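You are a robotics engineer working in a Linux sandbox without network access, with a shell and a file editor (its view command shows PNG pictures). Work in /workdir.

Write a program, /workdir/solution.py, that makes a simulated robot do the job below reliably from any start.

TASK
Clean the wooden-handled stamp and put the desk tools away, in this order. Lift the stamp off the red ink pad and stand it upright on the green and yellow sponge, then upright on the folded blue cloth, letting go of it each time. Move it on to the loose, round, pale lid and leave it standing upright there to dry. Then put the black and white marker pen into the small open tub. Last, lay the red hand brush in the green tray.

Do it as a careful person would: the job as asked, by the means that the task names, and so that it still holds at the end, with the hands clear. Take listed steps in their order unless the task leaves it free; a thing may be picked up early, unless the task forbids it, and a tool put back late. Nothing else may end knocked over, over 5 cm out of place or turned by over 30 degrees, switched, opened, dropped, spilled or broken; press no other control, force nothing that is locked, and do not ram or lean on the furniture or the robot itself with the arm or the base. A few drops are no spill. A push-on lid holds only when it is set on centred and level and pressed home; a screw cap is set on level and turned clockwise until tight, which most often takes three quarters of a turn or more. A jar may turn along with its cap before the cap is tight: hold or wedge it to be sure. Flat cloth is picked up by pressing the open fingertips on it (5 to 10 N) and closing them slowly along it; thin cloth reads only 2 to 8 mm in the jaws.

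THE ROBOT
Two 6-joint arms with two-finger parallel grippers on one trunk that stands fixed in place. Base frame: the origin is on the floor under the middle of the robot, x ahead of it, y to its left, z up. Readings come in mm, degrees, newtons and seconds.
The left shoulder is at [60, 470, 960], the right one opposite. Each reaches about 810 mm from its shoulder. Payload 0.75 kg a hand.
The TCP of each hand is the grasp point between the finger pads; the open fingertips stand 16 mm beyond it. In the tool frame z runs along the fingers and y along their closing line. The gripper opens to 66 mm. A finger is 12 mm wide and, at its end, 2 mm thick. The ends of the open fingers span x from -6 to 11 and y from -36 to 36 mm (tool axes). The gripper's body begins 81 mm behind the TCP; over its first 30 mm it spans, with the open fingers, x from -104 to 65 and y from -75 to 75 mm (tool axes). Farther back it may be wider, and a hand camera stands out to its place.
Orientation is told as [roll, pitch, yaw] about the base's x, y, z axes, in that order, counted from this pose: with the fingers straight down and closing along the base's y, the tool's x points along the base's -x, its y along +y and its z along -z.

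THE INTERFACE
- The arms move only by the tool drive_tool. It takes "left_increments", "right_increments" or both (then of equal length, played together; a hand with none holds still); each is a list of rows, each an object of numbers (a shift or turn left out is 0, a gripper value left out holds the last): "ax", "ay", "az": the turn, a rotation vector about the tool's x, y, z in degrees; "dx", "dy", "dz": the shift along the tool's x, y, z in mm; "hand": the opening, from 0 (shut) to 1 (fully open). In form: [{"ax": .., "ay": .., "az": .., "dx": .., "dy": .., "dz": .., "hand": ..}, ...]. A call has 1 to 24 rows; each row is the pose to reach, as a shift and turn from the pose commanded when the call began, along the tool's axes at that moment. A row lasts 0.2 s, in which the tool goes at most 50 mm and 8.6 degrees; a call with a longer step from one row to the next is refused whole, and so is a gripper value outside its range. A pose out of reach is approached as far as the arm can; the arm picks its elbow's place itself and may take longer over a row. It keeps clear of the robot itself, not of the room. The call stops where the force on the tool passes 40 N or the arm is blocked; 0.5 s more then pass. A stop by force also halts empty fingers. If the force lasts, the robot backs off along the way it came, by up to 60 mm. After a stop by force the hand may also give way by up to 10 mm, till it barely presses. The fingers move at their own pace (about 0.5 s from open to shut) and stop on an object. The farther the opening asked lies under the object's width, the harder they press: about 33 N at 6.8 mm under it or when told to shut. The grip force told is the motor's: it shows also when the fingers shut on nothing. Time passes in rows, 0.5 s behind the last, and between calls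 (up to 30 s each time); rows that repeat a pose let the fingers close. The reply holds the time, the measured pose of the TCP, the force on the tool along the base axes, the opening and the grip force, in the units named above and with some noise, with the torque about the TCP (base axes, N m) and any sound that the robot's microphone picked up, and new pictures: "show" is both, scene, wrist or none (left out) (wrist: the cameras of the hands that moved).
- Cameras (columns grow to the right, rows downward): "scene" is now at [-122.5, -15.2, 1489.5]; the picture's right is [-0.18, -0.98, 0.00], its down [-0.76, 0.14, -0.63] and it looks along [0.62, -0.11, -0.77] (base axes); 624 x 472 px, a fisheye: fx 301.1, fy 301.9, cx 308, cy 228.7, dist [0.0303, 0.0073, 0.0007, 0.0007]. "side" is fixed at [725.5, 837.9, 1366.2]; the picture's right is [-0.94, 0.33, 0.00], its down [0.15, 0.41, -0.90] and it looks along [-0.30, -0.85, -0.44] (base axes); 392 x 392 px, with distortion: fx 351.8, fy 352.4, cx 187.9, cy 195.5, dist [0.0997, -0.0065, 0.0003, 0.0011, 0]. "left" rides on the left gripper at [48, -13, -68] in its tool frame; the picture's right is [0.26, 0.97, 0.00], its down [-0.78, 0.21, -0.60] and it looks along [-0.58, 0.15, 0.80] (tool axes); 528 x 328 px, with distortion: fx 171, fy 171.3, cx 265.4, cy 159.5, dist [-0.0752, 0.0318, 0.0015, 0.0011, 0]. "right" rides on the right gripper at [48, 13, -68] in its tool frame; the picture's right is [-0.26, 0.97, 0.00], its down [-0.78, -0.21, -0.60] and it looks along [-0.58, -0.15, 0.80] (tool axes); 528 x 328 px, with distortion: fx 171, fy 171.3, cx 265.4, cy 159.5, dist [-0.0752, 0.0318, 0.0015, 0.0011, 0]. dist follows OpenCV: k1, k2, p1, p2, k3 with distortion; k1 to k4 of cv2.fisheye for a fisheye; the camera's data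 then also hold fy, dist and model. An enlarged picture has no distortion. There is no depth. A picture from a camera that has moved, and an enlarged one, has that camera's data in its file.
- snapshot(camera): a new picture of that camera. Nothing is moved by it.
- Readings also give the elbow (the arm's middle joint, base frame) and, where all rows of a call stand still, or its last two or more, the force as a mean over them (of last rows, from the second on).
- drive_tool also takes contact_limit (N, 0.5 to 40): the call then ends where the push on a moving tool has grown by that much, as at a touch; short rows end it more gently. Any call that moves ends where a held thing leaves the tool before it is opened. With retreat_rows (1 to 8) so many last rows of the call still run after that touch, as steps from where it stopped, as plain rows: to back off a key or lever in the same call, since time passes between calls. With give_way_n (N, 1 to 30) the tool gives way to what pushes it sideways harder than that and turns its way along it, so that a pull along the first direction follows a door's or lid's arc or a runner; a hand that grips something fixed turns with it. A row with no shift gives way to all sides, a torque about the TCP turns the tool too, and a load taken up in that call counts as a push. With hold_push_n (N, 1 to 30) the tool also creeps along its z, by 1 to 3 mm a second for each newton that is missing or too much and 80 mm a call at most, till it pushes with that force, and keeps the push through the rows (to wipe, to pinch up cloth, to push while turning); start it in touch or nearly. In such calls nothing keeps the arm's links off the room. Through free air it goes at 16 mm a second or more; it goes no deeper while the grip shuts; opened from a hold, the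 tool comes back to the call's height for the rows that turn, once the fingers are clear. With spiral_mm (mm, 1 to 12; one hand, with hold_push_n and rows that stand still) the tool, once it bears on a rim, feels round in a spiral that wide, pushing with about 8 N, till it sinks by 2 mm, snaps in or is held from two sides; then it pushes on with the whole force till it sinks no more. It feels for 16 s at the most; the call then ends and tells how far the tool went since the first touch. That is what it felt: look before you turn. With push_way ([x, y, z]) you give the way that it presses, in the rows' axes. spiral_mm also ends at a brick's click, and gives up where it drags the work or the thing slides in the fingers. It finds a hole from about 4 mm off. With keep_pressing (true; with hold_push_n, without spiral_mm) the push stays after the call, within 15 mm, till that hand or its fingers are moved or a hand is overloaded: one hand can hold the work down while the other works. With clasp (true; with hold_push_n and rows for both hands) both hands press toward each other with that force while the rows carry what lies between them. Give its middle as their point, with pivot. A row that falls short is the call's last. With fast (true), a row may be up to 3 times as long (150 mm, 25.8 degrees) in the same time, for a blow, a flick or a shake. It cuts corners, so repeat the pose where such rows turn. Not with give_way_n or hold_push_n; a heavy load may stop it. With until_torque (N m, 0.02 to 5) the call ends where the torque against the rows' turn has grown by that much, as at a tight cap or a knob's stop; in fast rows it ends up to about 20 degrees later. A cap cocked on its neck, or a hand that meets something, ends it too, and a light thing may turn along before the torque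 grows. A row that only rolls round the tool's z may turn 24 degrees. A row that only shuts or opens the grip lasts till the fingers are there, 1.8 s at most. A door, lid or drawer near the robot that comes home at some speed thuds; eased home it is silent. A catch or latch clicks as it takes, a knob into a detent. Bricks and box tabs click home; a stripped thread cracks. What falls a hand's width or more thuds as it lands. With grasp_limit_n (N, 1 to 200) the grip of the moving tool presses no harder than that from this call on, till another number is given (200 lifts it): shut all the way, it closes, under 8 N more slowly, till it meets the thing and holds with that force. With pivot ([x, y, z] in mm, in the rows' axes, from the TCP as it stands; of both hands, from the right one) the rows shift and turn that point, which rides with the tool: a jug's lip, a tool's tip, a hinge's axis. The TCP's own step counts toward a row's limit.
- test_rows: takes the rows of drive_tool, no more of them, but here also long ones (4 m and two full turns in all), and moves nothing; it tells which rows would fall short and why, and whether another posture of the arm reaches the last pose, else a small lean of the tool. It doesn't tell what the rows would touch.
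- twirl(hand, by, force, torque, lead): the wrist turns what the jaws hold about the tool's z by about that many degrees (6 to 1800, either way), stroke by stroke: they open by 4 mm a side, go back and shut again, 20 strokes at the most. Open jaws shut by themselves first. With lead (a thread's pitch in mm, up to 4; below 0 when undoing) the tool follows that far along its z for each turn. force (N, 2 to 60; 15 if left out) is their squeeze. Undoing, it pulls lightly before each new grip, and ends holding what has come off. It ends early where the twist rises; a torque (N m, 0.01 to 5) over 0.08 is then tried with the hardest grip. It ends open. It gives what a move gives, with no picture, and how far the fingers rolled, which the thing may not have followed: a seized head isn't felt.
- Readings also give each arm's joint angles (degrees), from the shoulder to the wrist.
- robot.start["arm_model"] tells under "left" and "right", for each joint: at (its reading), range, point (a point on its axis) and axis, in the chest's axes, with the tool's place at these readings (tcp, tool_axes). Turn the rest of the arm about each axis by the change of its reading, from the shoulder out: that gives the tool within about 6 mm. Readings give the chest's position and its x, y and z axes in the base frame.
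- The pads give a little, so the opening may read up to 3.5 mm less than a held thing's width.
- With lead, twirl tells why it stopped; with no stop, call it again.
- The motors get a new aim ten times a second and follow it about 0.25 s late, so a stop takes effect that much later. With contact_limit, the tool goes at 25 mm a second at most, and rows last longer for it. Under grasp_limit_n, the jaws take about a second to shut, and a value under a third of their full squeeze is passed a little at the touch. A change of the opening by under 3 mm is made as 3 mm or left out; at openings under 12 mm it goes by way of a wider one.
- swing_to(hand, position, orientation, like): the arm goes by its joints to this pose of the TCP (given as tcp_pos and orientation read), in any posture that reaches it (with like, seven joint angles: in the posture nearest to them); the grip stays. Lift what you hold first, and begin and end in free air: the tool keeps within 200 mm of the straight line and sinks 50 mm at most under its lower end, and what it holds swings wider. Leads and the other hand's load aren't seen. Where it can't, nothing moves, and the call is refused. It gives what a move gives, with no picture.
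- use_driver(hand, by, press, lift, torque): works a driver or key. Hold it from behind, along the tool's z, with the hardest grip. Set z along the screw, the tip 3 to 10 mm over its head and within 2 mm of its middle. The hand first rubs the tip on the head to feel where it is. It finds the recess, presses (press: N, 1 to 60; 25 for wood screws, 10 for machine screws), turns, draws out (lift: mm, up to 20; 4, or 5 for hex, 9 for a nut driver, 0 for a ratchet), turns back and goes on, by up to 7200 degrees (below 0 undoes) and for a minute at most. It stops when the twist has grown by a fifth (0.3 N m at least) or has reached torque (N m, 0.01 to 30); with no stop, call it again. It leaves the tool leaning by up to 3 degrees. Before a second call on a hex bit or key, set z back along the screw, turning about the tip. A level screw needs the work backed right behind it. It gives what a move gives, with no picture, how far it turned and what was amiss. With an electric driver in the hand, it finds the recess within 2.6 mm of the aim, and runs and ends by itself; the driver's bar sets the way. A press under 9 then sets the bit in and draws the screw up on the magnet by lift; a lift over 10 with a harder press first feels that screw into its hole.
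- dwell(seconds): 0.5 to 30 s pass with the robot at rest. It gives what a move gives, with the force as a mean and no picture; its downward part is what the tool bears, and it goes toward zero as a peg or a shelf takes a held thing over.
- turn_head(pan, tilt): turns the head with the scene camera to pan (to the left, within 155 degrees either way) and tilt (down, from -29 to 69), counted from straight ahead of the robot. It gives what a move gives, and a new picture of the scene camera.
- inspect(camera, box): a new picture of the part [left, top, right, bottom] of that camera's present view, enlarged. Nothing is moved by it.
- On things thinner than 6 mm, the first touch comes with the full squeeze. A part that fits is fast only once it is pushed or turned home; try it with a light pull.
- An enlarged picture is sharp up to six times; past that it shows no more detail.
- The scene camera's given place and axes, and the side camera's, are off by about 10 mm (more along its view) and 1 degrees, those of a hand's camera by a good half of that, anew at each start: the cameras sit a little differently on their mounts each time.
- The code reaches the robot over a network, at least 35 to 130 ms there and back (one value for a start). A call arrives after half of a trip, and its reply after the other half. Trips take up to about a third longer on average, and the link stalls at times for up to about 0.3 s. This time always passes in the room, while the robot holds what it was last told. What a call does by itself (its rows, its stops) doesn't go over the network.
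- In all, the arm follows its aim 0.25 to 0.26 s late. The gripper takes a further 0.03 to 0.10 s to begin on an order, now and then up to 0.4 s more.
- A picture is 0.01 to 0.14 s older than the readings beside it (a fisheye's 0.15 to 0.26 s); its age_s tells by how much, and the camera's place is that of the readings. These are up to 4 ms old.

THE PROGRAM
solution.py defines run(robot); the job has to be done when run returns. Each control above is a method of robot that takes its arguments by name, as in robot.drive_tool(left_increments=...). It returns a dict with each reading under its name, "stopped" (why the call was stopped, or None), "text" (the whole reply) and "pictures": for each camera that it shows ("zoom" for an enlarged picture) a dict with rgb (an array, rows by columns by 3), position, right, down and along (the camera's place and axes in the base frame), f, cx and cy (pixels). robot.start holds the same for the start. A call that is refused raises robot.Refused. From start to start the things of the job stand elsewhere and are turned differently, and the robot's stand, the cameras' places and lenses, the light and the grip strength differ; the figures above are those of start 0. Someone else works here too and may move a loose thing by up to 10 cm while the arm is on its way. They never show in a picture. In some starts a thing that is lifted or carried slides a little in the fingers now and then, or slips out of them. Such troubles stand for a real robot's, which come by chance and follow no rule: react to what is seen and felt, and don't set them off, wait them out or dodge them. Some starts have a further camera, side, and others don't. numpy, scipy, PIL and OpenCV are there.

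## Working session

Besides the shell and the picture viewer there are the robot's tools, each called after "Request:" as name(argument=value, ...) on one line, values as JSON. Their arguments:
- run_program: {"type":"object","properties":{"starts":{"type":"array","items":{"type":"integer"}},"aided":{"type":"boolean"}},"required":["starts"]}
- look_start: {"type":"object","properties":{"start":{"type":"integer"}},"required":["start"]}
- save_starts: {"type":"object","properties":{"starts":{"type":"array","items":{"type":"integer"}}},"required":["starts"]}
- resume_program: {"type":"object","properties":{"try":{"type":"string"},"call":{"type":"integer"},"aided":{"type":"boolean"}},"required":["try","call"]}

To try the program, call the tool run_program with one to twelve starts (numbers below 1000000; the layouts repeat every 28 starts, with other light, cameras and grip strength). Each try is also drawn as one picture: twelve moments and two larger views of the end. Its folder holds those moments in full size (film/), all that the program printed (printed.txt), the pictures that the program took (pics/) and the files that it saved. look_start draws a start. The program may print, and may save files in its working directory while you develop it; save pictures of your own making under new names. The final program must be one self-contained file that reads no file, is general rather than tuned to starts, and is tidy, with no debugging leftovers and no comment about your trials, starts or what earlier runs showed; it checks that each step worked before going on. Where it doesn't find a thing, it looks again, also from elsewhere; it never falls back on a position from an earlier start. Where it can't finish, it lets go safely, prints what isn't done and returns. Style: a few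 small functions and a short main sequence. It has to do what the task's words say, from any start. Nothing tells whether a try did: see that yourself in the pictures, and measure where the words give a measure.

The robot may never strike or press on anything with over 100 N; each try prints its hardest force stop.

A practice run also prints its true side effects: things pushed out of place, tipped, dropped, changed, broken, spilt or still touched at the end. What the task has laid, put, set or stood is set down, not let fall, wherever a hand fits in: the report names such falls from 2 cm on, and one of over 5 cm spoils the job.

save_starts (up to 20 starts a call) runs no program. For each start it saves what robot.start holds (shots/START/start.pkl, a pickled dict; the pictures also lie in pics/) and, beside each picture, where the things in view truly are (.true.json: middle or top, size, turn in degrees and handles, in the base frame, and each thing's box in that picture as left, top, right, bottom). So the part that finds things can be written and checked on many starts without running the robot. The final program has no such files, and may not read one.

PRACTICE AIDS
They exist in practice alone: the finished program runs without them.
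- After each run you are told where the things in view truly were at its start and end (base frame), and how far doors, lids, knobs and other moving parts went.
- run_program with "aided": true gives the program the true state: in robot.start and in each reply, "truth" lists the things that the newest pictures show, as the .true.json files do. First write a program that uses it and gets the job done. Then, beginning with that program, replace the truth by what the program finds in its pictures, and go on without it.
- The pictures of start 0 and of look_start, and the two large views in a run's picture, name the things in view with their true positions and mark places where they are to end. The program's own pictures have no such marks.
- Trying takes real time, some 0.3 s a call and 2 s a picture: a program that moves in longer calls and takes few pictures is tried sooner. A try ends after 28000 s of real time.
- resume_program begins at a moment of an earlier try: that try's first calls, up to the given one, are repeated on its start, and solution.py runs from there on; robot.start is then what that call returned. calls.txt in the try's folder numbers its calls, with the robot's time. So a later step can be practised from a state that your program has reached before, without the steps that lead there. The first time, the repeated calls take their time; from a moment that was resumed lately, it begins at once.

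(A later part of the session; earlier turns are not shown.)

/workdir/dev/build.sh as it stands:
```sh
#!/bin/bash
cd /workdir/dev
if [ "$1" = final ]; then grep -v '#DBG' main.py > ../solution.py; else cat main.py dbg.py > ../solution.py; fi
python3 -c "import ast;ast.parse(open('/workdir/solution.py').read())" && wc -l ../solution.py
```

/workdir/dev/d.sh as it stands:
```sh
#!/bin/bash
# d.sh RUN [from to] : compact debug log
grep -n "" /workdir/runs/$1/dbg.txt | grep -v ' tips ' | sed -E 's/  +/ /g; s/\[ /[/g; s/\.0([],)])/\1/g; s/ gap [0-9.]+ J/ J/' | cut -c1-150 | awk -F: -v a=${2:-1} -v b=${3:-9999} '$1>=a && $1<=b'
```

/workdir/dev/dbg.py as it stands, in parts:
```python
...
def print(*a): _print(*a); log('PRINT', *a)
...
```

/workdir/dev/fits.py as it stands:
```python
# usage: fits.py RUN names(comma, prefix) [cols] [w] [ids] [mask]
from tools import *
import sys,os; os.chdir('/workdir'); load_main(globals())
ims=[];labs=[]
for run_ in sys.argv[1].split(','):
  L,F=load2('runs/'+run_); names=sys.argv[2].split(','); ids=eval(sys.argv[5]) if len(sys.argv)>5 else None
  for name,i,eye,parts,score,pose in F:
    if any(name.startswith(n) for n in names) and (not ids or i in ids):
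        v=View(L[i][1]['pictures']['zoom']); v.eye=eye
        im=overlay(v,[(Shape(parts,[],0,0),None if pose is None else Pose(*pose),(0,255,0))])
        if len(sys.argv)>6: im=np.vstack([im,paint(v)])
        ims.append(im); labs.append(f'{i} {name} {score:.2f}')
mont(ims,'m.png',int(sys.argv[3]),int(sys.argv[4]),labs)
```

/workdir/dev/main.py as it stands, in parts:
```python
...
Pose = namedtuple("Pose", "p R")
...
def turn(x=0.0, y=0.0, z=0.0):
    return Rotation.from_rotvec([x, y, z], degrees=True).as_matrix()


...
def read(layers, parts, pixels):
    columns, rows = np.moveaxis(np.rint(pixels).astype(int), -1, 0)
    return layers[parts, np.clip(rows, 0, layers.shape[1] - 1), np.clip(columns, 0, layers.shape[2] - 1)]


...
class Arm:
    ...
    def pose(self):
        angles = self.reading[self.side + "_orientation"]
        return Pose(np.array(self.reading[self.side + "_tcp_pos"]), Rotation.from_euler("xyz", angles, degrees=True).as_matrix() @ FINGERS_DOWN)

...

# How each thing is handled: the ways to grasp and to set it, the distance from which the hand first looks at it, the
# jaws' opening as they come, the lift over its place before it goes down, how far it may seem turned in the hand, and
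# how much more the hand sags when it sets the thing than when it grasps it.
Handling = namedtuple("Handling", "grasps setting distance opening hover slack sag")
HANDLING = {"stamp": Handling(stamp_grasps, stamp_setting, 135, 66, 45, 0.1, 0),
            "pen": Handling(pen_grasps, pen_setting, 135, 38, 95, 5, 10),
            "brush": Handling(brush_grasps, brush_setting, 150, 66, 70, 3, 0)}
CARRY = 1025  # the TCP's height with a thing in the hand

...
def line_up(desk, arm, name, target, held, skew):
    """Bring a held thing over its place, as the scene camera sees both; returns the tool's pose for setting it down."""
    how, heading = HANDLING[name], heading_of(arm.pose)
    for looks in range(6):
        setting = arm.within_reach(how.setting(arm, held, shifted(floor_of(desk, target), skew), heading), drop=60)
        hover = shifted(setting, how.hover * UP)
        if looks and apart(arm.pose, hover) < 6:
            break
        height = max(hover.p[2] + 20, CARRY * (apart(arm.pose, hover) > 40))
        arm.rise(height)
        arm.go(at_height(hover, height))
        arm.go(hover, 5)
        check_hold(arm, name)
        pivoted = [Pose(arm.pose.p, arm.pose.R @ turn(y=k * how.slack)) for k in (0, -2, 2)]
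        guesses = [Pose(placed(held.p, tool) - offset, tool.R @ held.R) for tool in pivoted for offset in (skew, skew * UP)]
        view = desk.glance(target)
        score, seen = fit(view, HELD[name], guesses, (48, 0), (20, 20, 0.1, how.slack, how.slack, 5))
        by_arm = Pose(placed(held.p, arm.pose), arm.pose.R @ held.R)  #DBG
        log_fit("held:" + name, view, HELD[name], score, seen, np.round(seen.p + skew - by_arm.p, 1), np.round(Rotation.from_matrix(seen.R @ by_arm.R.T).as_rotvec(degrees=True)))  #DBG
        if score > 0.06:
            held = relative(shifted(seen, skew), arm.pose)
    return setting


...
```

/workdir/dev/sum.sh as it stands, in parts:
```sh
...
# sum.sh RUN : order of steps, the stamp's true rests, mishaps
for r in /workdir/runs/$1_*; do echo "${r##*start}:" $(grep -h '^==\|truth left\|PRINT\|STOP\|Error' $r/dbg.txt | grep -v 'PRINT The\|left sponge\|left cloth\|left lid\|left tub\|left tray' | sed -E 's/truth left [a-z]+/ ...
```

```bash
cd /workdir; dev/d.sh 021_start37 239 | grep -v ' m#' | cut -c1-190; echo ------; dev/d.sh 021_start59 | grep -v ' m#' | sed -n '/== brush/,$p'
```

```text
244: fit#170 tray 0.62 ([475, -540, 860], 107) ([460, -530, 880], 105, 0)
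245: fit#170 held:brush 0.57 ([469, -525, 926], -64) [-6.8 19.9 -1.4] [7. 0. 9.] ([463, -548, 967], 109, 1)
249: fit#174 tray 0.64 ([476, -540, 860], 107) ([460, -530, 880], 105, 0)
250: fit#174 held:brush 0.61 ([466, -526, 936], -61) [-11.4 19.9 0.1] [7. 2. 3.] ([467, -564, 977], 109, 6)
255: fit#179 tray 0.64 ([476, -540, 860], 107) ([460, -530, 880], 105, 0)
256: fit#179 held:brush 0.64 ([470, -535, 937], -60) [-9.8 10. 0.8] [4. 3. 1.] ([478, -579, 978], 109, 14)
261: fit#184 tray 0.64 ([476, -540, 860], 107) ([460, -530, 880], 105, 0)
262: fit#184 held:brush 0.63 ([472, -538, 934], -59) [-8.1 5.2 1.1] [2. 2. 1.] ([486, -585, 975], 109, 18)
267: fit#189 tray 0.65 ([476, -540, 860], 107) ([460, -530, 880], 105, 0)
268: fit#189 held:brush 0.61 ([471, -541, 938], -58) [-7.5 6.1 1.7] [2. 3. 1.] ([491, -591, 979], 109, 22)
273: fit#194 tray 0.64 ([476, -540, 860], 107) ([460, -530, 880], 105, 0)
274: fit#194 held:brush 0.61 ([472, -543, 935], -57) [-7.4 2.7 2.2] [1. 3. 1.] ([499, -595, 976], 109, 25)
275: truth hover brush ([499, -595, 976], 109, 25)
283: truth down brush ([499, -594, 905], 106, 1)
284: dz 4.6
285: fit#202 tray 0.72 ([476, -539, 860], 107) ([460, -529, 880], 105, 0)
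286: grip 66 gap 65.5
288: grip 66 gap 65.5
290: truth left brush ([499, -594, 903], 106, 0)
291: truth left tray ([460, -529, 880], 105, 0)
292: fit#207 tray 0.78 ([477, -539, 860], 107) ([460, -529, 880], 105, 0)
293: fit#208 brush 0.89 ([514, -594, 864], -72) ([499, -594, 903], 106, 0)
294: ends [[66, -16], [-206, -24]]
295: fit#209 tray 0.78 ([476, -539, 860], 107) ([460, -529, 880], 105, 0)
296: fit#210 brush 0.89 ([514, -594, 864], -72) ([499, -594, 903], 106, 0)
297: options [(2408, 'l', 0), (2697, 'l', 1), (2273, 'l', 2), (1970, 'l', 3), (17, 'r', 0), (20, 'r', 1), (14, 'r', 2), (15, 'r', 3)]
298:== brush tray right
299: options [(17, 'r', 0), (20, 'r', 1), (14, 'r', 2), (15, 'r', 3)]
302: fit#212 hand:brush 0.89 ([498, -616, 857], -78) [-15.6 -22.4 -7.1] ([499, -594, 903], 106, 0)
307: fit#216 hand:brush 0.81 ([503, -618, 854], -76) [0.9 -0.6 -3.7] ([499, -594, 903], 106, 0)
308: grip 66 gap 65.5
314: grip 0 gap 35.5
315: truth grasped brush ([498, -595, 903], 106, 0)
318: truth lifted brush ([498, -595, 1007], 107, 3)
323: fit#230 tray 0.62 ([475, -539, 860], 107) ([460, -529, 880], 105, 0)
324: fit#230 held:brush 0.62 ([465, -516, 937], -64) [-14.3 28.3 -1.9] [6. 0. 10.] ([462, -545, 977], 108, 4)
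329: fit#235 tray 0.64 ([475, -539, 860], 107) ([460, -529, 880], 105, 0)
330: fit#235 held:brush 0.65 ([470, -536, 934], -62) [-8.1 9.6 -0.1] [3. 1. 2.] ([474, -571, 973], 108, 10)
335: fit#240 tray 0.63 ([475, -539, 860], 107) ([460, -529, 880], 105, 0)
336: fit#240 held:brush 0.65 ([473, -534, 934], -61) [-7.4 7.8 0.5] [3. 2. 1.] ([483, -575, 972], 108, 13)
341: fit#245 tray 0.64 ([475, -539, 860], 107) ([460, -529, 880], 105, 0)
342: fit#245 held:brush 0.65 ([475, -542, 933], -61) [-2.9 2.3 0.7] [1. 0. 0.] ([486, -583, 971], 108, 16)
343: truth hover brush ([486, -583, 971], 108, 16)
351: truth down brush ([490, -586, 907], 106, 2)
352: dz 5.8
353: fit#253 tray 0.73 ([476, -538, 860], 107) ([460, -528, 880], 105, 0)
354: grip 66 gap 65.5
356: grip 66 gap 65.5
358: truth left brush ([491, -586, 903], 106, 0)
359: truth left tray ([460, -528, 880], 105, 0)
360: fit#258 tray 0.78 ([476, -537, 860], 106) ([460, -528, 880], 105, 0)
361: fit#259 brush 0.90 ([505, -586, 864], -71) ([491, -586, 903], 106, 0)
362: ends [[76, -9], [-196, -19]]
363: fit#260 tray 0.78 ([476, -538, 860], 107) ([460, -528, 880], 105, 0)
364: fit#261 brush 0.90 ([505, -585, 864], -71) ([491, -586, 903], 106, 0)
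365: options [(2384, 'l', 0), (2673, 'l', 1), (2249, 'l', 2), (1945, 'l', 3), (17, 'r', 0), (20, 'r', 1), (83, 'r', 2), (15, 'r', 3)]
366:== brush tray right
367: options [(17, 'r', 0), (20, 'r', 1), (83, 'r', 2), (15, 'r', 3)]
370: fit#263 hand:brush 0.83 ([500, -604, 867], -76) [-5.1 -18.7 3.2] ([491, -586, 903], 106, 0)
374: fit#266 hand:brush 0.73 ([500, -610, 864], -74) [-0.8 -9.1 -2.5] ([491, -586, 903], 106, 0)
375: grip 66 gap 65.5
382: grip 0 gap 35.9
383: truth grasped brush ([491, -586, 903], 106, 0)
386: truth lifted brush ([492, -584, 996], 108, 3)
391: fit#281 tray 0.61 ([475, -538, 860], 107) ([460, -528, 880], 105, 0)
392: fit#281 held:brush 0.57 ([473, -525, 931], -66) [-4.3 18.7 -2.1] [6. -1. 7.] ([463, -543, 971], 108, 1)
396: fit#285 tray 0.63 ([475, -538, 860], 107) ([460, -528, 880], 105, 0)
397: fit#285 held:brush 0.58 ([469, -529, 933], -64) [-8.8 13.8 -1. ] [5. 1. 2.] ([466, -559, 972], 108, 5)
402: fit#290 tray 0.65 ([475, -538, 860], 107) ([460, -528, 880], 105, 0)
403: fit#290 held:brush 0.59 ([472, -538, 933], -63) [-5.5 7.2 -0.6] [3. 1. 1.] ([473, -571, 972], 108, 10)
404: truth hover brush ([473, -571, 972], 108, 10)
412: truth down brush ([478, -576, 907], 104, 2)
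413: dz 1.8
414: fit#298 tray 0.70 ([475, -537, 860], 107) ([460, -527, 880], 105, 0)
415: grip 66 gap 65.5
417: grip 66 gap 65.5
419: truth left brush ([475, -577, 903], 105, 0)
420: truth left tray ([460, -527, 880], 105, 0)
421: fit#303 tray 0.78 ([476, -537, 860], 107) ([460, -527, 880], 105, 0)
422: fit#304 brush 0.90 ([489, -577, 864], -73) ([475, -577, 903], 105, 0)
423: ends [[88, -0], [-184, -2]]
424: fit#305 tray 0.78 ([477, -537, 860], 106) ([460, -527, 880], 105, 0)
425: fit#306 brush 0.90 ([489, -577, 864], -73) ([475, -577, 903], 105, 0)
426: options [(2350, 'l', 0), (2639, 'l', 1), (2219, 'l', 2), (1915, 'l', 3), (16, 'r', 0), (19, 'r', 1), (83, 'r', 2), (15, 'r', 3)]
427:== brush tray right
428: options [(16, 'r', 0), (19, 'r', 1), (83, 'r', 2), (15, 'r', 3)]
431: fit#308 hand:brush 0.79 ([486, -598, 867], -77) [-2.5 -21.3 3.2] ([475, -577, 903], 105, 0)
435: fit#311 hand:brush 0.79 ([488, -604, 862], -76) [1.9 -8.8 -4.1] ([475, -577, 903], 105, 0)
436: grip 66 gap 65.5
440: grip 0 gap 35.5
441: truth grasped brush ([475, -577, 903], 105, 0)
444: truth lifted brush ([473, -577, 1002], 106, 3)
447: fit#321 tray 0.61 ([475, -537, 860], 107) ([460, -527, 880], 105, 0)
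448: fit#321 held:brush 0.56 ([475, -529, 935], -68) [-2. 14.3 -2.5] [5. -1. 6.] ([463, -544, 975], 107, 1)
454: fit#327 tray 0.62 ([475, -537, 860], 107) ([460, -527, 880], 105, 0)
455: fit#327 held:brush 0.59 ([470, -527, 937], -65) [-7.8 15.7 -1.3] [5. 0. 3.] ([464, -555, 976], 108, 5)
460: fit#332 tray 0.66 ([476, -537, 860], 107) ([460, -527, 880], 105, 0)
461: fit#332 held:brush 0.61 ([470, -533, 932], -62) [-9.2 9.5 -1.2] [1. 1. 2.] ([472, -569, 971], 108, 13)
466: fit#337 tray 0.64 ([475, -537, 860], 107) ([460, -527, 880], 105, 0)
467: fit#337 held:brush 0.59 ([474, -539, 935], -62) [-4.5 4.4 -0.1] [1. 1. 1.] ([480, -578, 974], 107, 15)
468: truth hover brush ([480, -578, 974], 107, 15)
472: truth down brush ([481, -585, 924], 106, 9)
473: dz 18.8
474: fit#341 tray 0.73 ([476, -537, 860], 107) ([460, -527, 880], 105, 0)
480: fit#347 tray 0.59 ([475, -537, 860], 107) ([460, -527, 880], 105, 0)
481: fit#347 held:brush 0.53 ([480, -534, 936], -70) [2.5 8.8 -2. ] [6. -2. 3.] ([463, -542, 976], 107, 4)
482: truth hover brush ([463, -542, 976], 107, 4)
487: truth down brush ([461, -553, 903], 106, 0)
488: dz 0.3
489: fit#352 tray 0.69 ([475, -537, 860], 107) ([460, -527, 880], 105, 0)
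490: grip 66 gap 65.5
492: grip 66 gap 65.5
494: truth left brush ([461, -553, 903], 106, 0)
495: truth left tray ([460, -527, 880], 105, 0)
496: fit#357 tray 0.78 ([476, -536, 860], 107) ([460, -527, 880], 105, 0)
497: fit#358 brush 0.91 ([473, -552, 864], -72) ([461, -553, 903], 106, 0)
498: ends [[116, 10], [-156, 4]]
499:PRINT The brush is in the tray.
500: fit#359 lid 0.75 ([289, -62, 860], 0) ([291, -53, 865], -90, 0)
501: fit#360 stamp 0.90 ([292, -66, 869], 128) ([293, -58, 908], -56, 0)
502: offset [3.1 -3.8]
504: fit#362 tub 0.88 ([478, -260, 860], -5) ([470, -253, 894], -15, 0)
505: fit#363 pen in tub 0.75 ([480, -258, 861], 54) None
506: fit#364 tray 0.78 ([476, -536, 860], 107) ([460, -527, 880], 105, 0)
507: fit#365 brush 0.91 ([473, -552, 864], -72) ([461, -553, 903], 106, 0)
508: ends [[116, 9], [-156, 4]]
509:PRINT Done.
------
223:== brush tray right
224: options [(11, 'r', 0), (13, 'r', 1), (10, 'r', 2), (12, 'r', 3)]
228: fit#159 hand:brush 0.95 ([243, -522, 852], -100) [-0.2 3.8 -8.4] ([251, -505, 899], 79, 0)
231: fit#161 hand:brush 0.87 ([244, -526, 848], -100) [-2.9 -4. -3.2] ([251, -505, 899], 79, 0)
232: grip 66 gap 65.8
236: grip 0 gap 35.6
237: truth grasped brush ([251, -505, 899], 79, 0)
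239: truth lifted brush ([248, -501, 1001], 81, 2)
243: fit#171 tray 0.74 ([451, -524, 860], 98) ([455, -497, 880], 99, 0)
244: fit#171 held:brush 0.51 ([450, -513, 932], -77) [-2.3 16.4 -1.9] [6. -3. 5.] ([453, -512, 972], 98, 1)
248: fit#175 tray 0.75 ([451, -524, 860], 98) ([455, -497, 880], 99, 0)
249: fit#175 held:brush 0.53 ([452, -517, 936], -75) [-5.1 12.8 -1. ] [5. -1. 2.] ([458, -525, 976], 98, 6)
255: fit#181 tray 0.76 ([451, -524, 860], 98) ([455, -497, 880], 99, 0)
256: fit#181 held:brush 0.54 ([446, -516, 936], -72) [-7.6 13.9 -0.2] [4. 1. 3.] ([458, -534, 976], 98, 11)
261: fit#186 tray 0.77 ([451, -524, 860], 98) ([455, -497, 880], 99, 0)
262: fit#186 held:brush 0.57 ([447, -520, 934], -69) [-8.2 9.4 0.5] [3. 2. 3.] ([466, -545, 973], 98, 15)
267: fit#191 tray 0.75 ([451, -524, 860], 98) ([455, -497, 880], 99, 0)
268: fit#191 held:brush 0.57 ([447, -530, 935], -69) [-6.5 1.1 0.6] [1. 3. 1.] ([472, -553, 974], 98, 20)
273: fit#196 tray 0.76 ([451, -524, 860], 98) ([455, -497, 880], 99, 0)
274: fit#196 held:brush 0.57 ([447, -523, 935], -67) [-7. 6.1 1. ] [2. 3. 2.] ([479, -552, 974], 98, 22)
275: truth hover brush ([479, -552, 974], 98, 22)
282: truth down brush ([479, -550, 909], 96, 4)
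283: dz 8.0
284: fit#203 tray 0.83 ([452, -523, 860], 98) ([455, -496, 880], 99, 0)
285: grip 66 gap 65.5
287: grip 66 gap 65.5
289: truth left brush ([480, -550, 903], 96, 0)
290: truth left tray ([455, -496, 880], 99, 0)
291: fit#208 tray 0.90 ([451, -523, 860], 98) ([455, -496, 880], 99, 0)
292: fit#209 brush 0.75 ([473, -568, 864], -85) ([480, -550, 903], 96, 0)
293: ends [[83, -22], [-189, -9]]
294: fit#210 tray 0.91 ([451, -523, 860], 98) ([455, -496, 880], 99, 0)
295: fit#211 brush 0.75 ([473, -568, 864], -85) ([480, -550, 903], 96, 0)
296: options [(2213, 'l', 0), (2494, 'l', 1), (2141, 'l', 2), (1846, 'l', 3), (15, 'r', 0), (18, 'r', 1), (14, 'r', 2), (15, 'r', 3)]
297:== brush tray right
298: options [(15, 'r', 0), (18, 'r', 1), (14, 'r', 2), (15, 'r', 3)]
301: fit#213 hand:brush 0.97 ([477, -561, 855], -84) [4.1 6.3 -8.7] ([480, -550, 903], 96, 0)
304: fit#215 hand:brush 0.86 ([478, -564, 852], -83) [0.9 -2.8 -2.9] ([480, -550, 903], 96, 0)
305: grip 66 gap 65.5
309: grip 0 gap 35.6
310: truth grasped brush ([479, -550, 903], 95, 0)
313: truth lifted brush ([477, -550, 1008], 97, 3)
318: fit#227 tray 0.74 ([451, -523, 860], 98) ([455, -496, 880], 99, 0)
319: fit#227 held:brush 0.48 ([456, -511, 931], -77) [3.6 17.2 -2.5] [4. -3. 5.] ([458, -510, 973], 97, 3)
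323: fit#231 tray 0.76 ([451, -523, 860], 98) ([455, -496, 880], 99, 0)
324: fit#231 held:brush 0.51 ([454, -518, 936], -75) [-3.3 11.3 -0.9] [5. -1. 2.] ([458, -525, 977], 97, 7)
330: fit#237 tray 0.76 ([451, -523, 860], 98) ([455, -496, 880], 99, 0)
331: fit#237 held:brush 0.56 ([445, -512, 938], -72) [-8.6 16.8 0.1] [5. 2. 4.] ([456, -534, 979], 96, 11)
336: fit#242 tray 0.76 ([451, -523, 860], 98) ([455, -496, 880], 99, 0)
337: fit#242 held:brush 0.58 ([446, -521, 934], -70) [-9.1 7.2 0.6] [3. 3. 2.] ([466, -545, 975], 97, 17)
342: fit#247 tray 0.76 ([451, -523, 860], 98) ([455, -496, 880], 99, 0)
343: fit#247 held:brush 0.58 ([447, -523, 935], -68) [-8.2 5.9 1. ] [2. 3. 2.] ([473, -550, 976], 97, 21)
348: fit#252 tray 0.73 ([452, -523, 860], 98) ([455, -496, 880], 99, 0)
349: fit#252 held:brush 0.56 ([453, -534, 933], -68) [-1.3 -4.7 0. ] [-1. 1. -0.] ([479, -555, 975], 96, 24)
350: truth hover brush ([479, -555, 975], 96, 24)
353: truth down brush ([479, -555, 927], 95, 11)
354: dz 23.3
355: fit#255 tray 0.82 ([451, -523, 860], 98) ([455, -496, 880], 99, 0)
361: fit#261 tray 0.68 ([451, -523, 860], 98) ([455, -496, 880], 99, 0)
362: fit#261 held:brush 0.37 ([450, -524, 937], -85) [-1. 4.9 -0.2] [9. 2. -2.] ([457, -509, 975], 97, 11)
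363: truth hover brush ([457, -509, 975], 97, 11)
367: truth down brush ([458, -508, 903], 96, 3)
368: dz 6.2
369: fit#265 tray 0.79 ([451, -523, 860], 98) ([455, -496, 880], 99, 0)
370: grip 66 gap 65.5
372: grip 66 gap 65.5
374: truth left brush ([460, -507, 903], 96, 0)
375: truth left tray ([455, -496, 880], 99, 0)
376: fit#270 tray 0.90 ([451, -523, 860], 98) ([455, -496, 880], 99, 0)
377: fit#271 brush 0.77 ([453, -524, 864], -85) ([460, -507, 903], 96, 0)
378: ends [[129, -8], [-143, 4]]
379:PRINT The brush is in the tray.
380: fit#272 lid 0.76 ([293, -72, 860], 2) ([291, -52, 865], -90, 0)
381: fit#273 stamp 0.90 ([299, -71, 869], 127) ([295, -52, 908], -57, 0)
382: offset [5.7 0.9]
384: fit#275 tub 0.78 ([545, -233, 860], -4) ([540, -205, 894], -123, 0)
385: fit#276 pen in tub 0.68 ([542, -223, 861], 24) None
386: fit#277 tray 0.90 ([451, -523, 860], 98) ([455, -496, 880], 99, 0)
387: fit#278 brush 0.79 ([453, -524, 864], -85) ([460, -507, 903], 96, 0)
388: ends [[129, -8], [-143, 5]]
389:PRINT Done.
```

View /workdir/runs/021_start37/film.png

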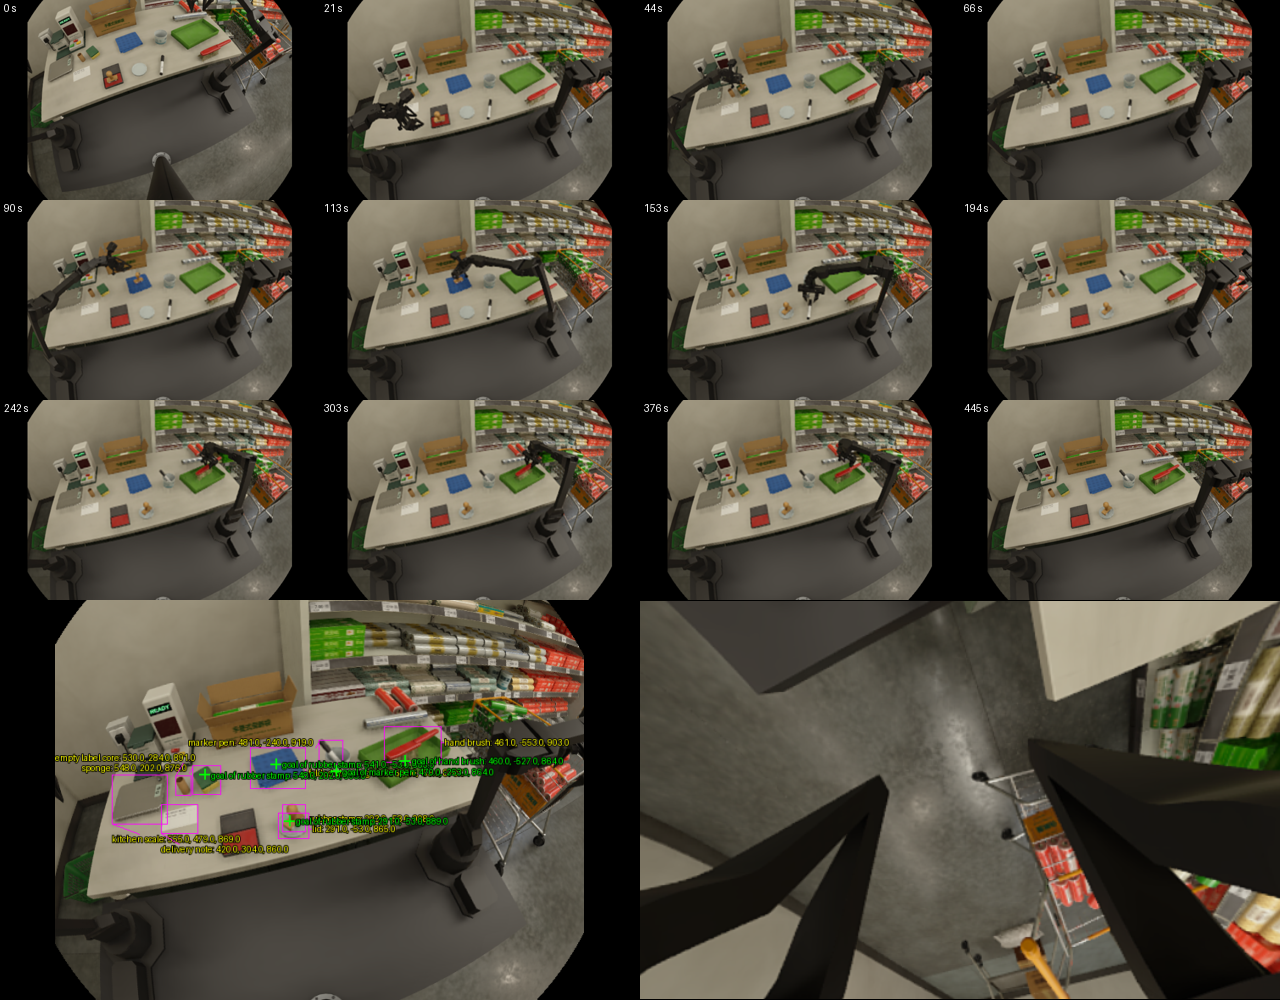

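```bash
cd /workdir; python3 dev/fits.py 021_start37 held:brush 3 420 170,174,179,184,189,194; for r in runs/019_* runs/020_* runs/021_*; do echo $r; grep 'held:brush\|truth hover brush\|truth left brush\|truth left tray' $r/dbg.txt | sed -E 's/  +/ /g; s/\[ /[/g; s/\.0([],)])/\1/g' | cut -c1-140 | head -9; done
```

```text
runs/019_start49
runs/019_start50
 fit#147 held:brush 0.61 ([467, -494, 933], -85) [-2.5 -3. -0.4] [-1. -1. 3.] ([454, -509, 972], 94, 0)
 truth hover brush ([454, -509, 972], 94, 0)
 truth left brush ([456, -507, 903], 94, 0)
 truth left tray ([450, -489, 880], -90, 0)
runs/019_start51
 fit#160 held:brush 0.68 ([462, -566, 931], 77) [-3.4 11.6 0.9] [-3. -0. -5.] ([476, -549, 968], -101, 1)
 fit#165 held:brush 0.64 ([466, -578, 933], 76) [-0.3 -3.4 0.5] [-1. 0. -1.] ([480, -560, 970], -101, 2)
 truth hover brush ([480, -560, 970], -101, 2)
 truth left brush ([483, -557, 903], -101, 0)
 truth left tray ([471, -561, 880], -100, 0)
runs/019_start52
 fit#161 held:brush 0.53 ([506, -549, 933], -83) [0.4 -6.1 -0.6] [-2. -1. 1.] ([508, -548, 972], 97, 0)
 truth hover brush ([508, -548, 972], 97, 0)
 truth left brush ([508, -541, 903], 97, 0)
 truth left tray ([504, -529, 880], 96, 0)
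runs/019_start53
 fit#153 held:brush 0.67 ([495, -487, 935], 78) [9.7 -7.4 0.6] [-2. -3. -5.] ([490, -456, 973], -99, 0)
 fit#157 held:brush 0.72 ([484, -472, 936], 73) [-2.1 -4. 1.3] [-4. 0. -5.] ([481, -438, 974], -99, 2)
 truth hover brush ([481, -438, 974], -99, 2)
 truth left brush ([487, -436, 903], -99, 0)
 truth left tray ([482, -452, 880], -98, 0)
runs/019_start54
 fit#156 held:brush 0.73 ([457, -374, 938], 74) [-1.5 6.9 0.4] [-2. -1. -0.] ([458, -375, 977], -103, 1)
 fit#160 held:brush 0.75 ([461, -380, 937], 74) [2. 0.7 0.1] [-1. -1. -0.] ([460, -383, 975], -103, 2)
 truth hover brush ([460, -383, 975], -103, 2)
 truth left brush ([459, -384, 903], -103, 0)
 truth left tray ([446, -392, 880], -105, 0)
runs/019_start55
 fit#199 held:brush 0.68 ([450, -456, 934], -111) [-4.3 -4.5 0.8] [1. -4. -2.] ([459, -469, 972], 68, 1)
 fit#204 held:brush 0.69 ([454, -451, 935], -112) [-1.1 -1.9 -0.4] [-1. 1. -2.] ([465, -461, 973], 69, 2)
 truth hover brush ([465, -461, 973], 69, 2)
 truth left brush ([464, -459, 903], 69, 0)
 truth left tray ([462, -445, 880], 74, 0)
runs/019_start57
 fit#163 held:brush 0.67 ([422, -459, 931], -75) [-8. 9.4 1.2] [3. 3. 1.] ([467, -487, 968], 104, 1)
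 fit#168 held:brush 0.60 ([435, -471, 933], -76) [3. -4.2 -0.3] [-1. -1. -0.] ([476, -493, 972], 103, 2)
 truth hover brush ([476, -493, 972], 103, 2)
 truth left brush ([472, -488, 903], 103, 0)
 truth left tray ([458, -469, 880], 103, 0)
runs/019_start69
 fit#161 held:brush 0.49 ([410, -553, 934], -82) [-8.7 -3.9 -0.5] [-2. 0. 2.] ([432, -547, 974], 99, 0)
 fit#166 held:brush 0.51 ([419, -550, 932], -82) [0.8 -0.8 -0. ] [-0. 0. 0.] ([440, -545, 972], 98, 2)
 truth hover brush ([440, -545, 972], 98, 2)
 truth left brush ([441, -546, 903], 97, 0)
 truth left tray ([437, -531, 880], 95, 0)
runs/019_start70
 fit#180 held:brush 0.69 ([454, -502, 932], -107) [2.7 -7.7 0.4] [-0. -4. -2.] ([443, -516, 971], 71, 1)
 fit#184 held:brush 0.64 ([454, -488, 936], -109) [3.1 6.7 -0.3] [-1. 0. -2.] ([441, -508, 975], 71, 1)
 fit#190 held:brush 0.68 ([449, -499, 937], -113) [-0.3 -3.4 -0.6] [-2. 0. -3.] ([436, -516, 976], 71, 1)
 truth hover brush ([436, -516, 976], 71, 1)
 truth left brush ([435, -519, 903], 71, 0)
 truth left tray ([443, -504, 880], 75, 0)
runs/020_start49
runs/020_start51
 fit#173 held:brush 0.61 ([461, -569, 939], 77) [-5.8 8.6 1.2] [-3. 1. -6.] ([476, -549, 976], -101, 0)
 fit#176 held:brush 0.60 ([467, -572, 938], 77) [-1.2 2.1 0. ] [-0. 0. -0.] ([483, -557, 976], -101, 3)
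 truth hover brush ([483, -557, 976], -101, 3)
 truth left brush ([485, -559, 903], -101, 0)
 truth left tray ([471, -561, 880], -100, 0)
runs/020_start55
 fit#157 held:brush 0.65 ([450, -455, 933], -110) [-3.6 -4.8 0.9] [1. -4. -2.] ([460, -469, 971], 68, 1)
 fit#162 held:brush 0.70 ([453, -451, 933], -111) [-0.6 -3.2 -0.1] [-1. -0. -1.] ([464, -460, 971], 69, 3)
 truth hover brush ([464, -460, 971], 69, 3)
 truth left brush ([465, -459, 903], 68, 0)
 truth left tray ([462, -445, 880], 74, 0)
runs/020_start56
 fit#203 held:brush 0.72 ([601, -269, 936], 81) [-1.5 -3.5 0.7] [-3. 0. -4.] ([617, -242, 974], -94, 7)
 truth hover brush ([617, -242, 974], -94, 7)
 truth left brush ([615, -236, 903], -95, 0)
 truth left tray ([639, -253, 880], -94, 0)
runs/020_start59
 fit#173 held:brush 0.44 ([451, -535, 931], -84) [-0.6 -5.3 -0.6] [-2. -3. -2.] ([452, -511, 970], 98, 1)
 truth hover brush ([452, -511, 970], 98, 1)
 truth left brush ([455, -507, 903], 97, 0)
 truth left tray ([455, -497, 880], 99, 0)
runs/020_start61
 fit#213 held:brush 0.79 ([501, -575, 939], 107) [4.2 -2.6 0.6] [-1. -1. -4.] ([484, -553, 976], -72, 2)
 fit#216 held:brush 0.76 ([491, -573, 938], 109) [-1.2 0.3 -0. ] [0. -0. 0.] ([476, -554, 975], -70, 0)
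 truth hover brush ([476, -554, 975], -70, 0)
 truth left brush ([478, -553, 903], -71, 0)
 truth left tray ([478, -564, 880], 113, 0)
runs/020_start64
 fit#151 held:brush 0.51 ([593, -293, 933], -84) [13.5 -4.9 -0.5] [-2. -1. -1.] ([596, -301, 976], 98, 6)
 fit#157 held:brush 0.58 ([576, -289, 933], -84) [1.3 0.5 0.2] [1. -2. 0.] ([581, -297, 976], 98, 3)
 truth hover brush ([581, -297, 976], 98, 3)
 truth left brush ([585, -297, 903], 97, 0)
 truth left tray ([619, -284, 880], -83, 0)
runs/020_start74
 fit#174 held:brush 0.72 ([347, -529, 930], 88) [-15. 14.1 -0.8] [4. 3. 4.] ([374, -557, 969], -95, 1)
 fit#179 held:brush 0.72 ([362, -543, 933], 89) [-4.9 3.4 -0.1] [1. 2. 1.] ([395, -572, 971], -94, 4)
 truth hover brush ([395, -572, 971], -94, 4)
 truth left brush ([401, -576, 903], -94, 0)
 truth left tray ([380, -569, 880], -95, 0)
runs/020_start80
 fit#164 held:brush 0.57 ([472, -535, 932], -82) [-8.7 0.7 0.1] [0. 1. 3.] ([505, -548, 971], 97, 0)
 fit#169 held:brush 0.59 ([480, -536, 930], -83) [-1.6 -0.2 -0. ] [-0. 1. -0.] ([514, -548, 969], 97, 1)
 truth hover brush ([514, -548, 969], 97, 1)
 truth left brush ([517, -549, 903], 97, 0)
 truth left tray ([504, -529, 880], 96, 0)
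runs/021_start33
 fit#162 held:brush 0.64 ([479, -547, 942], 113) [-10.6 8.8 3.8] [-0. 2. -0.] ([482, -556, 975], -69, 2)
 fit#166 held:brush 0.64 ([477, -550, 936], 114) [-8.5 4.8 5.3] [-1. 2. 1.] ([489, -564, 965], -69, 2)
 fit#170 held:brush 0.64 ([491, -557, 937], 113) [0.4 -1.8 0.2] [-1. 1. -0.] ([501, -570, 966], -69, 3)
 truth hover brush ([501, -570, 966], -69, 3)
 truth left brush ([497, -568, 903], -68, 0)
 truth left tray ([478, -564, 880], 113, 0)
runs/021_start35
 fit#174 held:brush 0.64 ([520, -539, 939], -92) [3.4 9.5 0.2] [0. -3. 3.] ([513, -562, 978], 85, 1)
 fit#180 held:brush 0.76 ([516, -550, 934], -93) [0.5 -1.1 -0.2] [-1. -1. -1.] ([509, -572, 975], 85, 1)
 truth hover brush ([509, -572, 975], 85, 1)
 truth left brush ([515, -570, 903], 87, 0)
 truth left tray ([505, -551, 880], 85, 0)
runs/021_start37
 fit#170 held:brush 0.57 ([469, -525, 926], -64) [-6.8 19.9 -1.4] [7. 0. 9.] ([463, -548, 967], 109, 1)
 fit#174 held:brush 0.61 ([466, -526, 936], -61) [-11.4 19.9 0.1] [7. 2. 3.] ([467, -564, 977], 109, 6)
 fit#179 held:brush 0.64 ([470, -535, 937], -60) [-9.8 10. 0.8] [4. 3. 1.] ([478, -579, 978], 109, 14)
 fit#184 held:brush 0.63 ([472, -538, 934], -59) [-8.1 5.2 1.1] [2. 2. 1.] ([486, -585, 975], 109, 18)
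 fit#189 held:brush 0.61 ([471, -541, 938], -58) [-7.5 6.1 1.7] [2. 3. 1.] ([491, -591, 979], 109, 22)
 fit#194 held:brush 0.61 ([472, -543, 935], -57) [-7.4 2.7 2.2] [1. 3. 1.] ([499, -595, 976], 109, 25)
 truth hover brush ([499, -595, 976], 109, 25)
 truth left brush ([499, -594, 903], 106, 0)
 truth left tray ([460, -529, 880], 105, 0)
runs/021_start49
 fit#193 held:brush 0.66 ([456, -579, 931], 65) [8.1 1.2 -2.5] [-5. -0. -8.] ([457, -568, 972], -108, 0)
 fit#197 held:brush 0.68 ([450, -580, 934], 65) [0.2 -0.3 0. ] [-0. -1. -0.] ([449, -571, 976], -108, 4)
 truth hover brush ([449, -571, 976], -108, 4)
 truth left brush ([450, -573, 903], -108, 0)
 truth left tray ([445, -587, 880], -106, 0)
runs/021_start59
 fit#171 held:brush 0.51 ([450, -513, 932], -77) [-2.3 16.4 -1.9] [6. -3. 5.] ([453, -512, 972], 98, 1)
 fit#175 held:brush 0.53 ([452, -517, 936], -75) [-5.1 12.8 -1. ] [5. -1. 2.] ([458, -525, 976], 98, 6)
 fit#181 held:brush 0.54 ([446, -516, 936], -72) [-7.6 13.9 -0.2] [4. 1. 3.] ([458, -534, 976], 98, 11)
 fit#186 held:brush 0.57 ([447, -520, 934], -69) [-8.2 9.4 0.5] [3. 2. 3.] ([466, -545, 973], 98, 15)
 fit#191 held:brush 0.57 ([447, -530, 935], -69) [-6.5 1.1 0.6] [1. 3. 1.] ([472, -553, 974], 98, 20)
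 fit#196 held:brush 0.57 ([447, -523, 935], -67) [-7. 6.1 1. ] [2. 3. 2.] ([479, -552, 974], 98, 22)
 truth hover brush ([479, -552, 974], 98, 22)
 truth left brush ([480, -550, 903], 96, 0)
 truth left tray ([455, -496, 880], 99, 0)
runs/021_start70
 fit#166 held:brush 0.67 ([451, -496, 935], -113) [0.7 -1.6 3.2] [-4. -2. -7.] ([443, -516, 970], 71, 1)
 fit#170 held:brush 0.69 ([448, -502, 934], -112) [0.6 -0.1 0.3] [0. -1. 1.] ([439, -524, 969], 71, 4)
 truth hover brush ([439, -524, 969], 71, 4)
 truth left brush ([441, -524, 903], 71, 0)
 truth left tray ([443, -504, 880], 75, 0)
```

View /workdir/m.png

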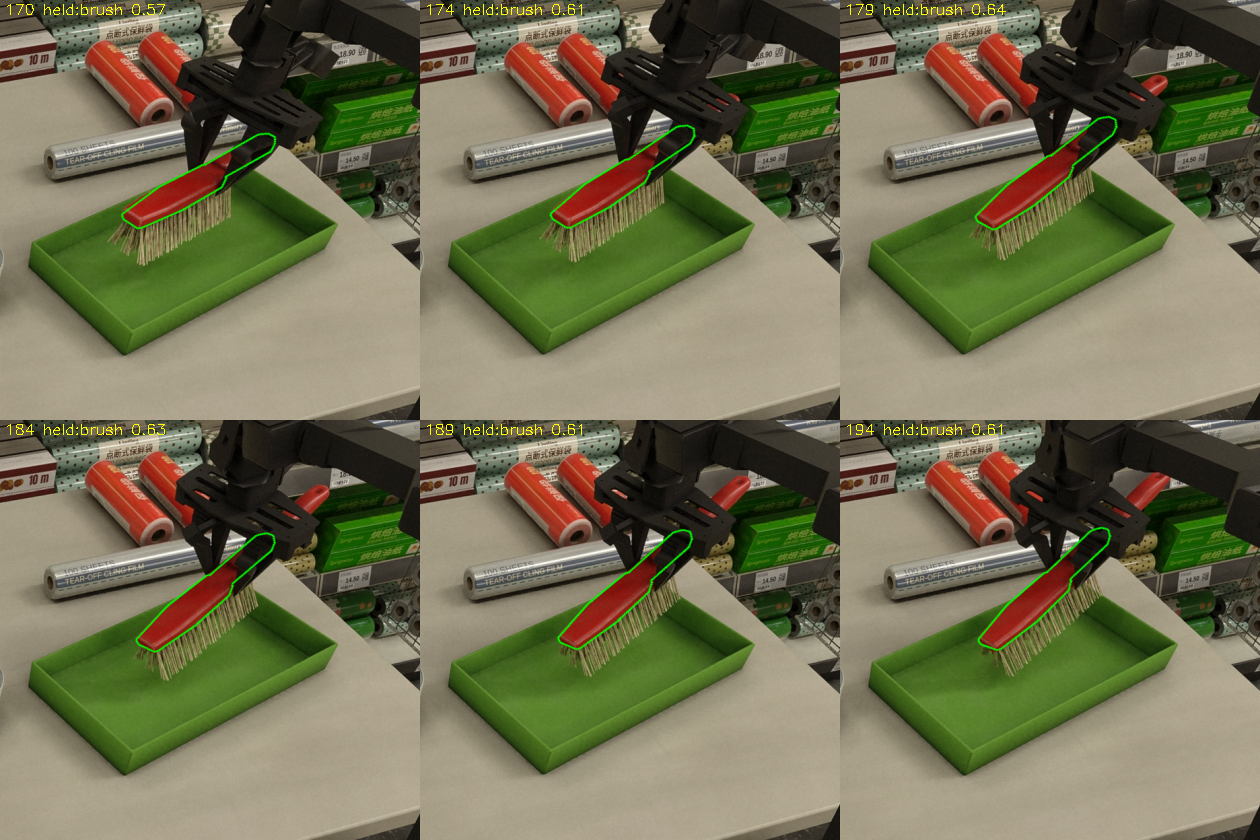

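```bash
cd /workdir; python3 - <<'E'
import glob,re
for r in sorted(glob.glob('runs/01[2-9]_*')+glob.glob('runs/02*')):
    try: t=open(r+'/dbg.txt').read()
    except: continue
    n=len(re.findall('held:brush',t))
    hv=re.findall(r'truth hover brush\s+\(\[.*?\], (\S+), (\S+)\)',t)
    lf=re.findall(r'truth lifted brush\s+\(\[.*?\], (\S+), (\S+)\)',t)
    print(r[5:], n, [x[1] for x in lf],[x[1] for x in hv], end=' | ')
E
grep -n "slack" dev/main.py
```

```text
012_start0 2 ['3'] ['17'] | 012_start15 3 ['2'] ['0', '0'] | 012_start8 0 [] [] | 013_start0 5 ['3', '16'] ['13', '30'] | 013_start10 2 ['2'] ['1'] | 013_start12 2 ['2'] ['1'] | 013_start3 2 ['3'] ['7'] | 013_start7 2 ['2'] ['3'] | 013_start8 2 ['3'] ['8'] | 014_start0 1 ['3'] ['6'] | 014_start11 2 ['2'] ['1'] | 014_start14 2 ['2'] ['0'] | 014_start16 2 ['2'] ['4'] | 014_start17 2 ['2'] ['2'] | 014_start18 2 ['2'] ['2'] | 014_start19 1 ['2'] ['1'] | 014_start36 1 ['3'] ['4'] | 014_start4 2 ['2'] ['1'] | 014_start9 0 [] [] | 015_start20 0 [] [] | 015_start21 0 [] [] | 015_start24 0 [] [] | 015_start25 0 [] [] | 015_start26 0 [] [] | 015_start28 0 [] [] | 016_start29 0 [] [] | 016_start30 0 [] [] | 016_start31 0 [] [] | 016_start32 0 [] [] | 016_start34 0 [] [] | 016_start38 0 [] [] | 016_start39 0 [] [] | 016_start40 0 [] [] | 017_start20 3 ['2', '92'] ['89', '88', '88'] | 017_start21 1 ['1', '88'] ['90'] | 017_start26 0 ['2'] [] | 017_start41 0 ['2'] [] | 017_start42 4 ['2', '143'] ['163', '163', '164'] | 017_start43 3 ['2', '89'] ['91'] | 018_start1 1 ['2'] ['1'] | 018_start13 1 ['2'] ['3'] | 018_start15 1 ['2'] ['1'] | 018_start2 2 ['2'] ['2'] | 018_start20 1 ['2'] ['1'] | 018_start5 3 ['2'] ['4'] | 018_start6 2 ['2'] ['1'] | 018_start9 3 ['2'] ['2'] | 019_start49 0 [] [] | 019_start50 1 ['2'] ['0'] | 019_start51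 2 ['2'] ['2'] | 019_start52 1 ['2'] ['0'] | 019_start53 2 ['2'] ['2'] | 019_start54 2 ['2'] ['2'] | 019_start55 2 ['2'] ['2'] | 019_start57 2 ['2'] ['2'] | 019_start69 2 ['2'] ['2'] | 019_start70 3 ['2'] ['1'] | 020_start49 0 [] [] | 020_start51 2 ['2'] ['3'] | 020_start55 2 ['2'] ['3'] | 020_start56 1 ['3'] ['7'] | 020_start59 1 ['2'] ['1'] | 020_start61 2 ['2'] ['0'] | 020_start64 2 ['2'] ['3'] | 020_start74 2 ['2'] ['4'] | 020_start80 2 ['2'] ['1'] | 021_start33 3 ['2'] ['3'] | 021_start35 2 ['2'] ['1'] | 021_start37 18 ['2', '3', '3', '3'] ['25', '16', '10', '15', '4'] | 021_start49 2 ['2'] ['4'] | 021_start59 13 ['2', '3'] ['22', '24', '11'] | 021_start70 2 ['2'] ['4'] | 562:Handling = namedtuple("Handling", "grasps setting distance opening hover slack sag")
703:        pivoted = [Pose(arm.pose.p, arm.pose.R @ turn(y=k * how.slack)) for k in (0, -2, 2)]
706:        score, seen = fit(view, HELD[name], guesses, (48, 0), (20, 20, 0.1, how.slack, how.slack, 5))
```

```bash
cd /workdir; cp dev/main.py dev/main_v5.py; python3 - <<'E'
p='dev/main.py'
s=open(p).read()
old=s[s.index("# How each thing is handled"):s.index("CARRY = 1025")]
new='''# How each thing is handled: the ways to grasp and to set it, the distance from which the hand first looks at it, the
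# jaws' opening as they come, the lift over its place before it goes down, how far it may seem turned in the hand, the
# swings between the fingers to look for, and how much more the hand sags when it sets the thing than when it grasps it.
Handling = namedtuple("Handling", "grasps setting distance opening hover slack swings sag")
HANDLING = {"stamp": Handling(stamp_grasps, stamp_setting, 135, 66, 45, 0.1, [0], 0),
            "pen": Handling(pen_grasps, pen_setting, 135, 38, 95, 5, [0, -10, 10], 10),
            "brush": Handling(brush_grasps, brush_setting, 150, 66, 70, 2, [0], 0)}
'''
s=s.replace(old,new)
s=s.replace("pivoted = [Pose(arm.pose.p, arm.pose.R @ turn(y=k * how.slack)) for k in (0, -2, 2)]","swung = [Pose(arm.pose.p, arm.pose.R @ turn(y=swing)) for swing in how.swings]")
s=s.replace("for tool in pivoted for offset","for tool in swung for offset")
open(p,'w').write(s)
E
dev/build.sh; grep -n "swung\|pivoted" dev/main.py
```

```text
863 ../solution.py
44:    """Tool axes with the fingers swung from straight down toward a heading."""
703:        swung = [Pose(arm.pose.p, arm.pose.R @ turn(y=swing)) for swing in how.swings]
704:        guesses = [Pose(placed(held.p, tool) - offset, tool.R @ held.R) for tool in swung for offset in (skew, skew * UP)]
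```

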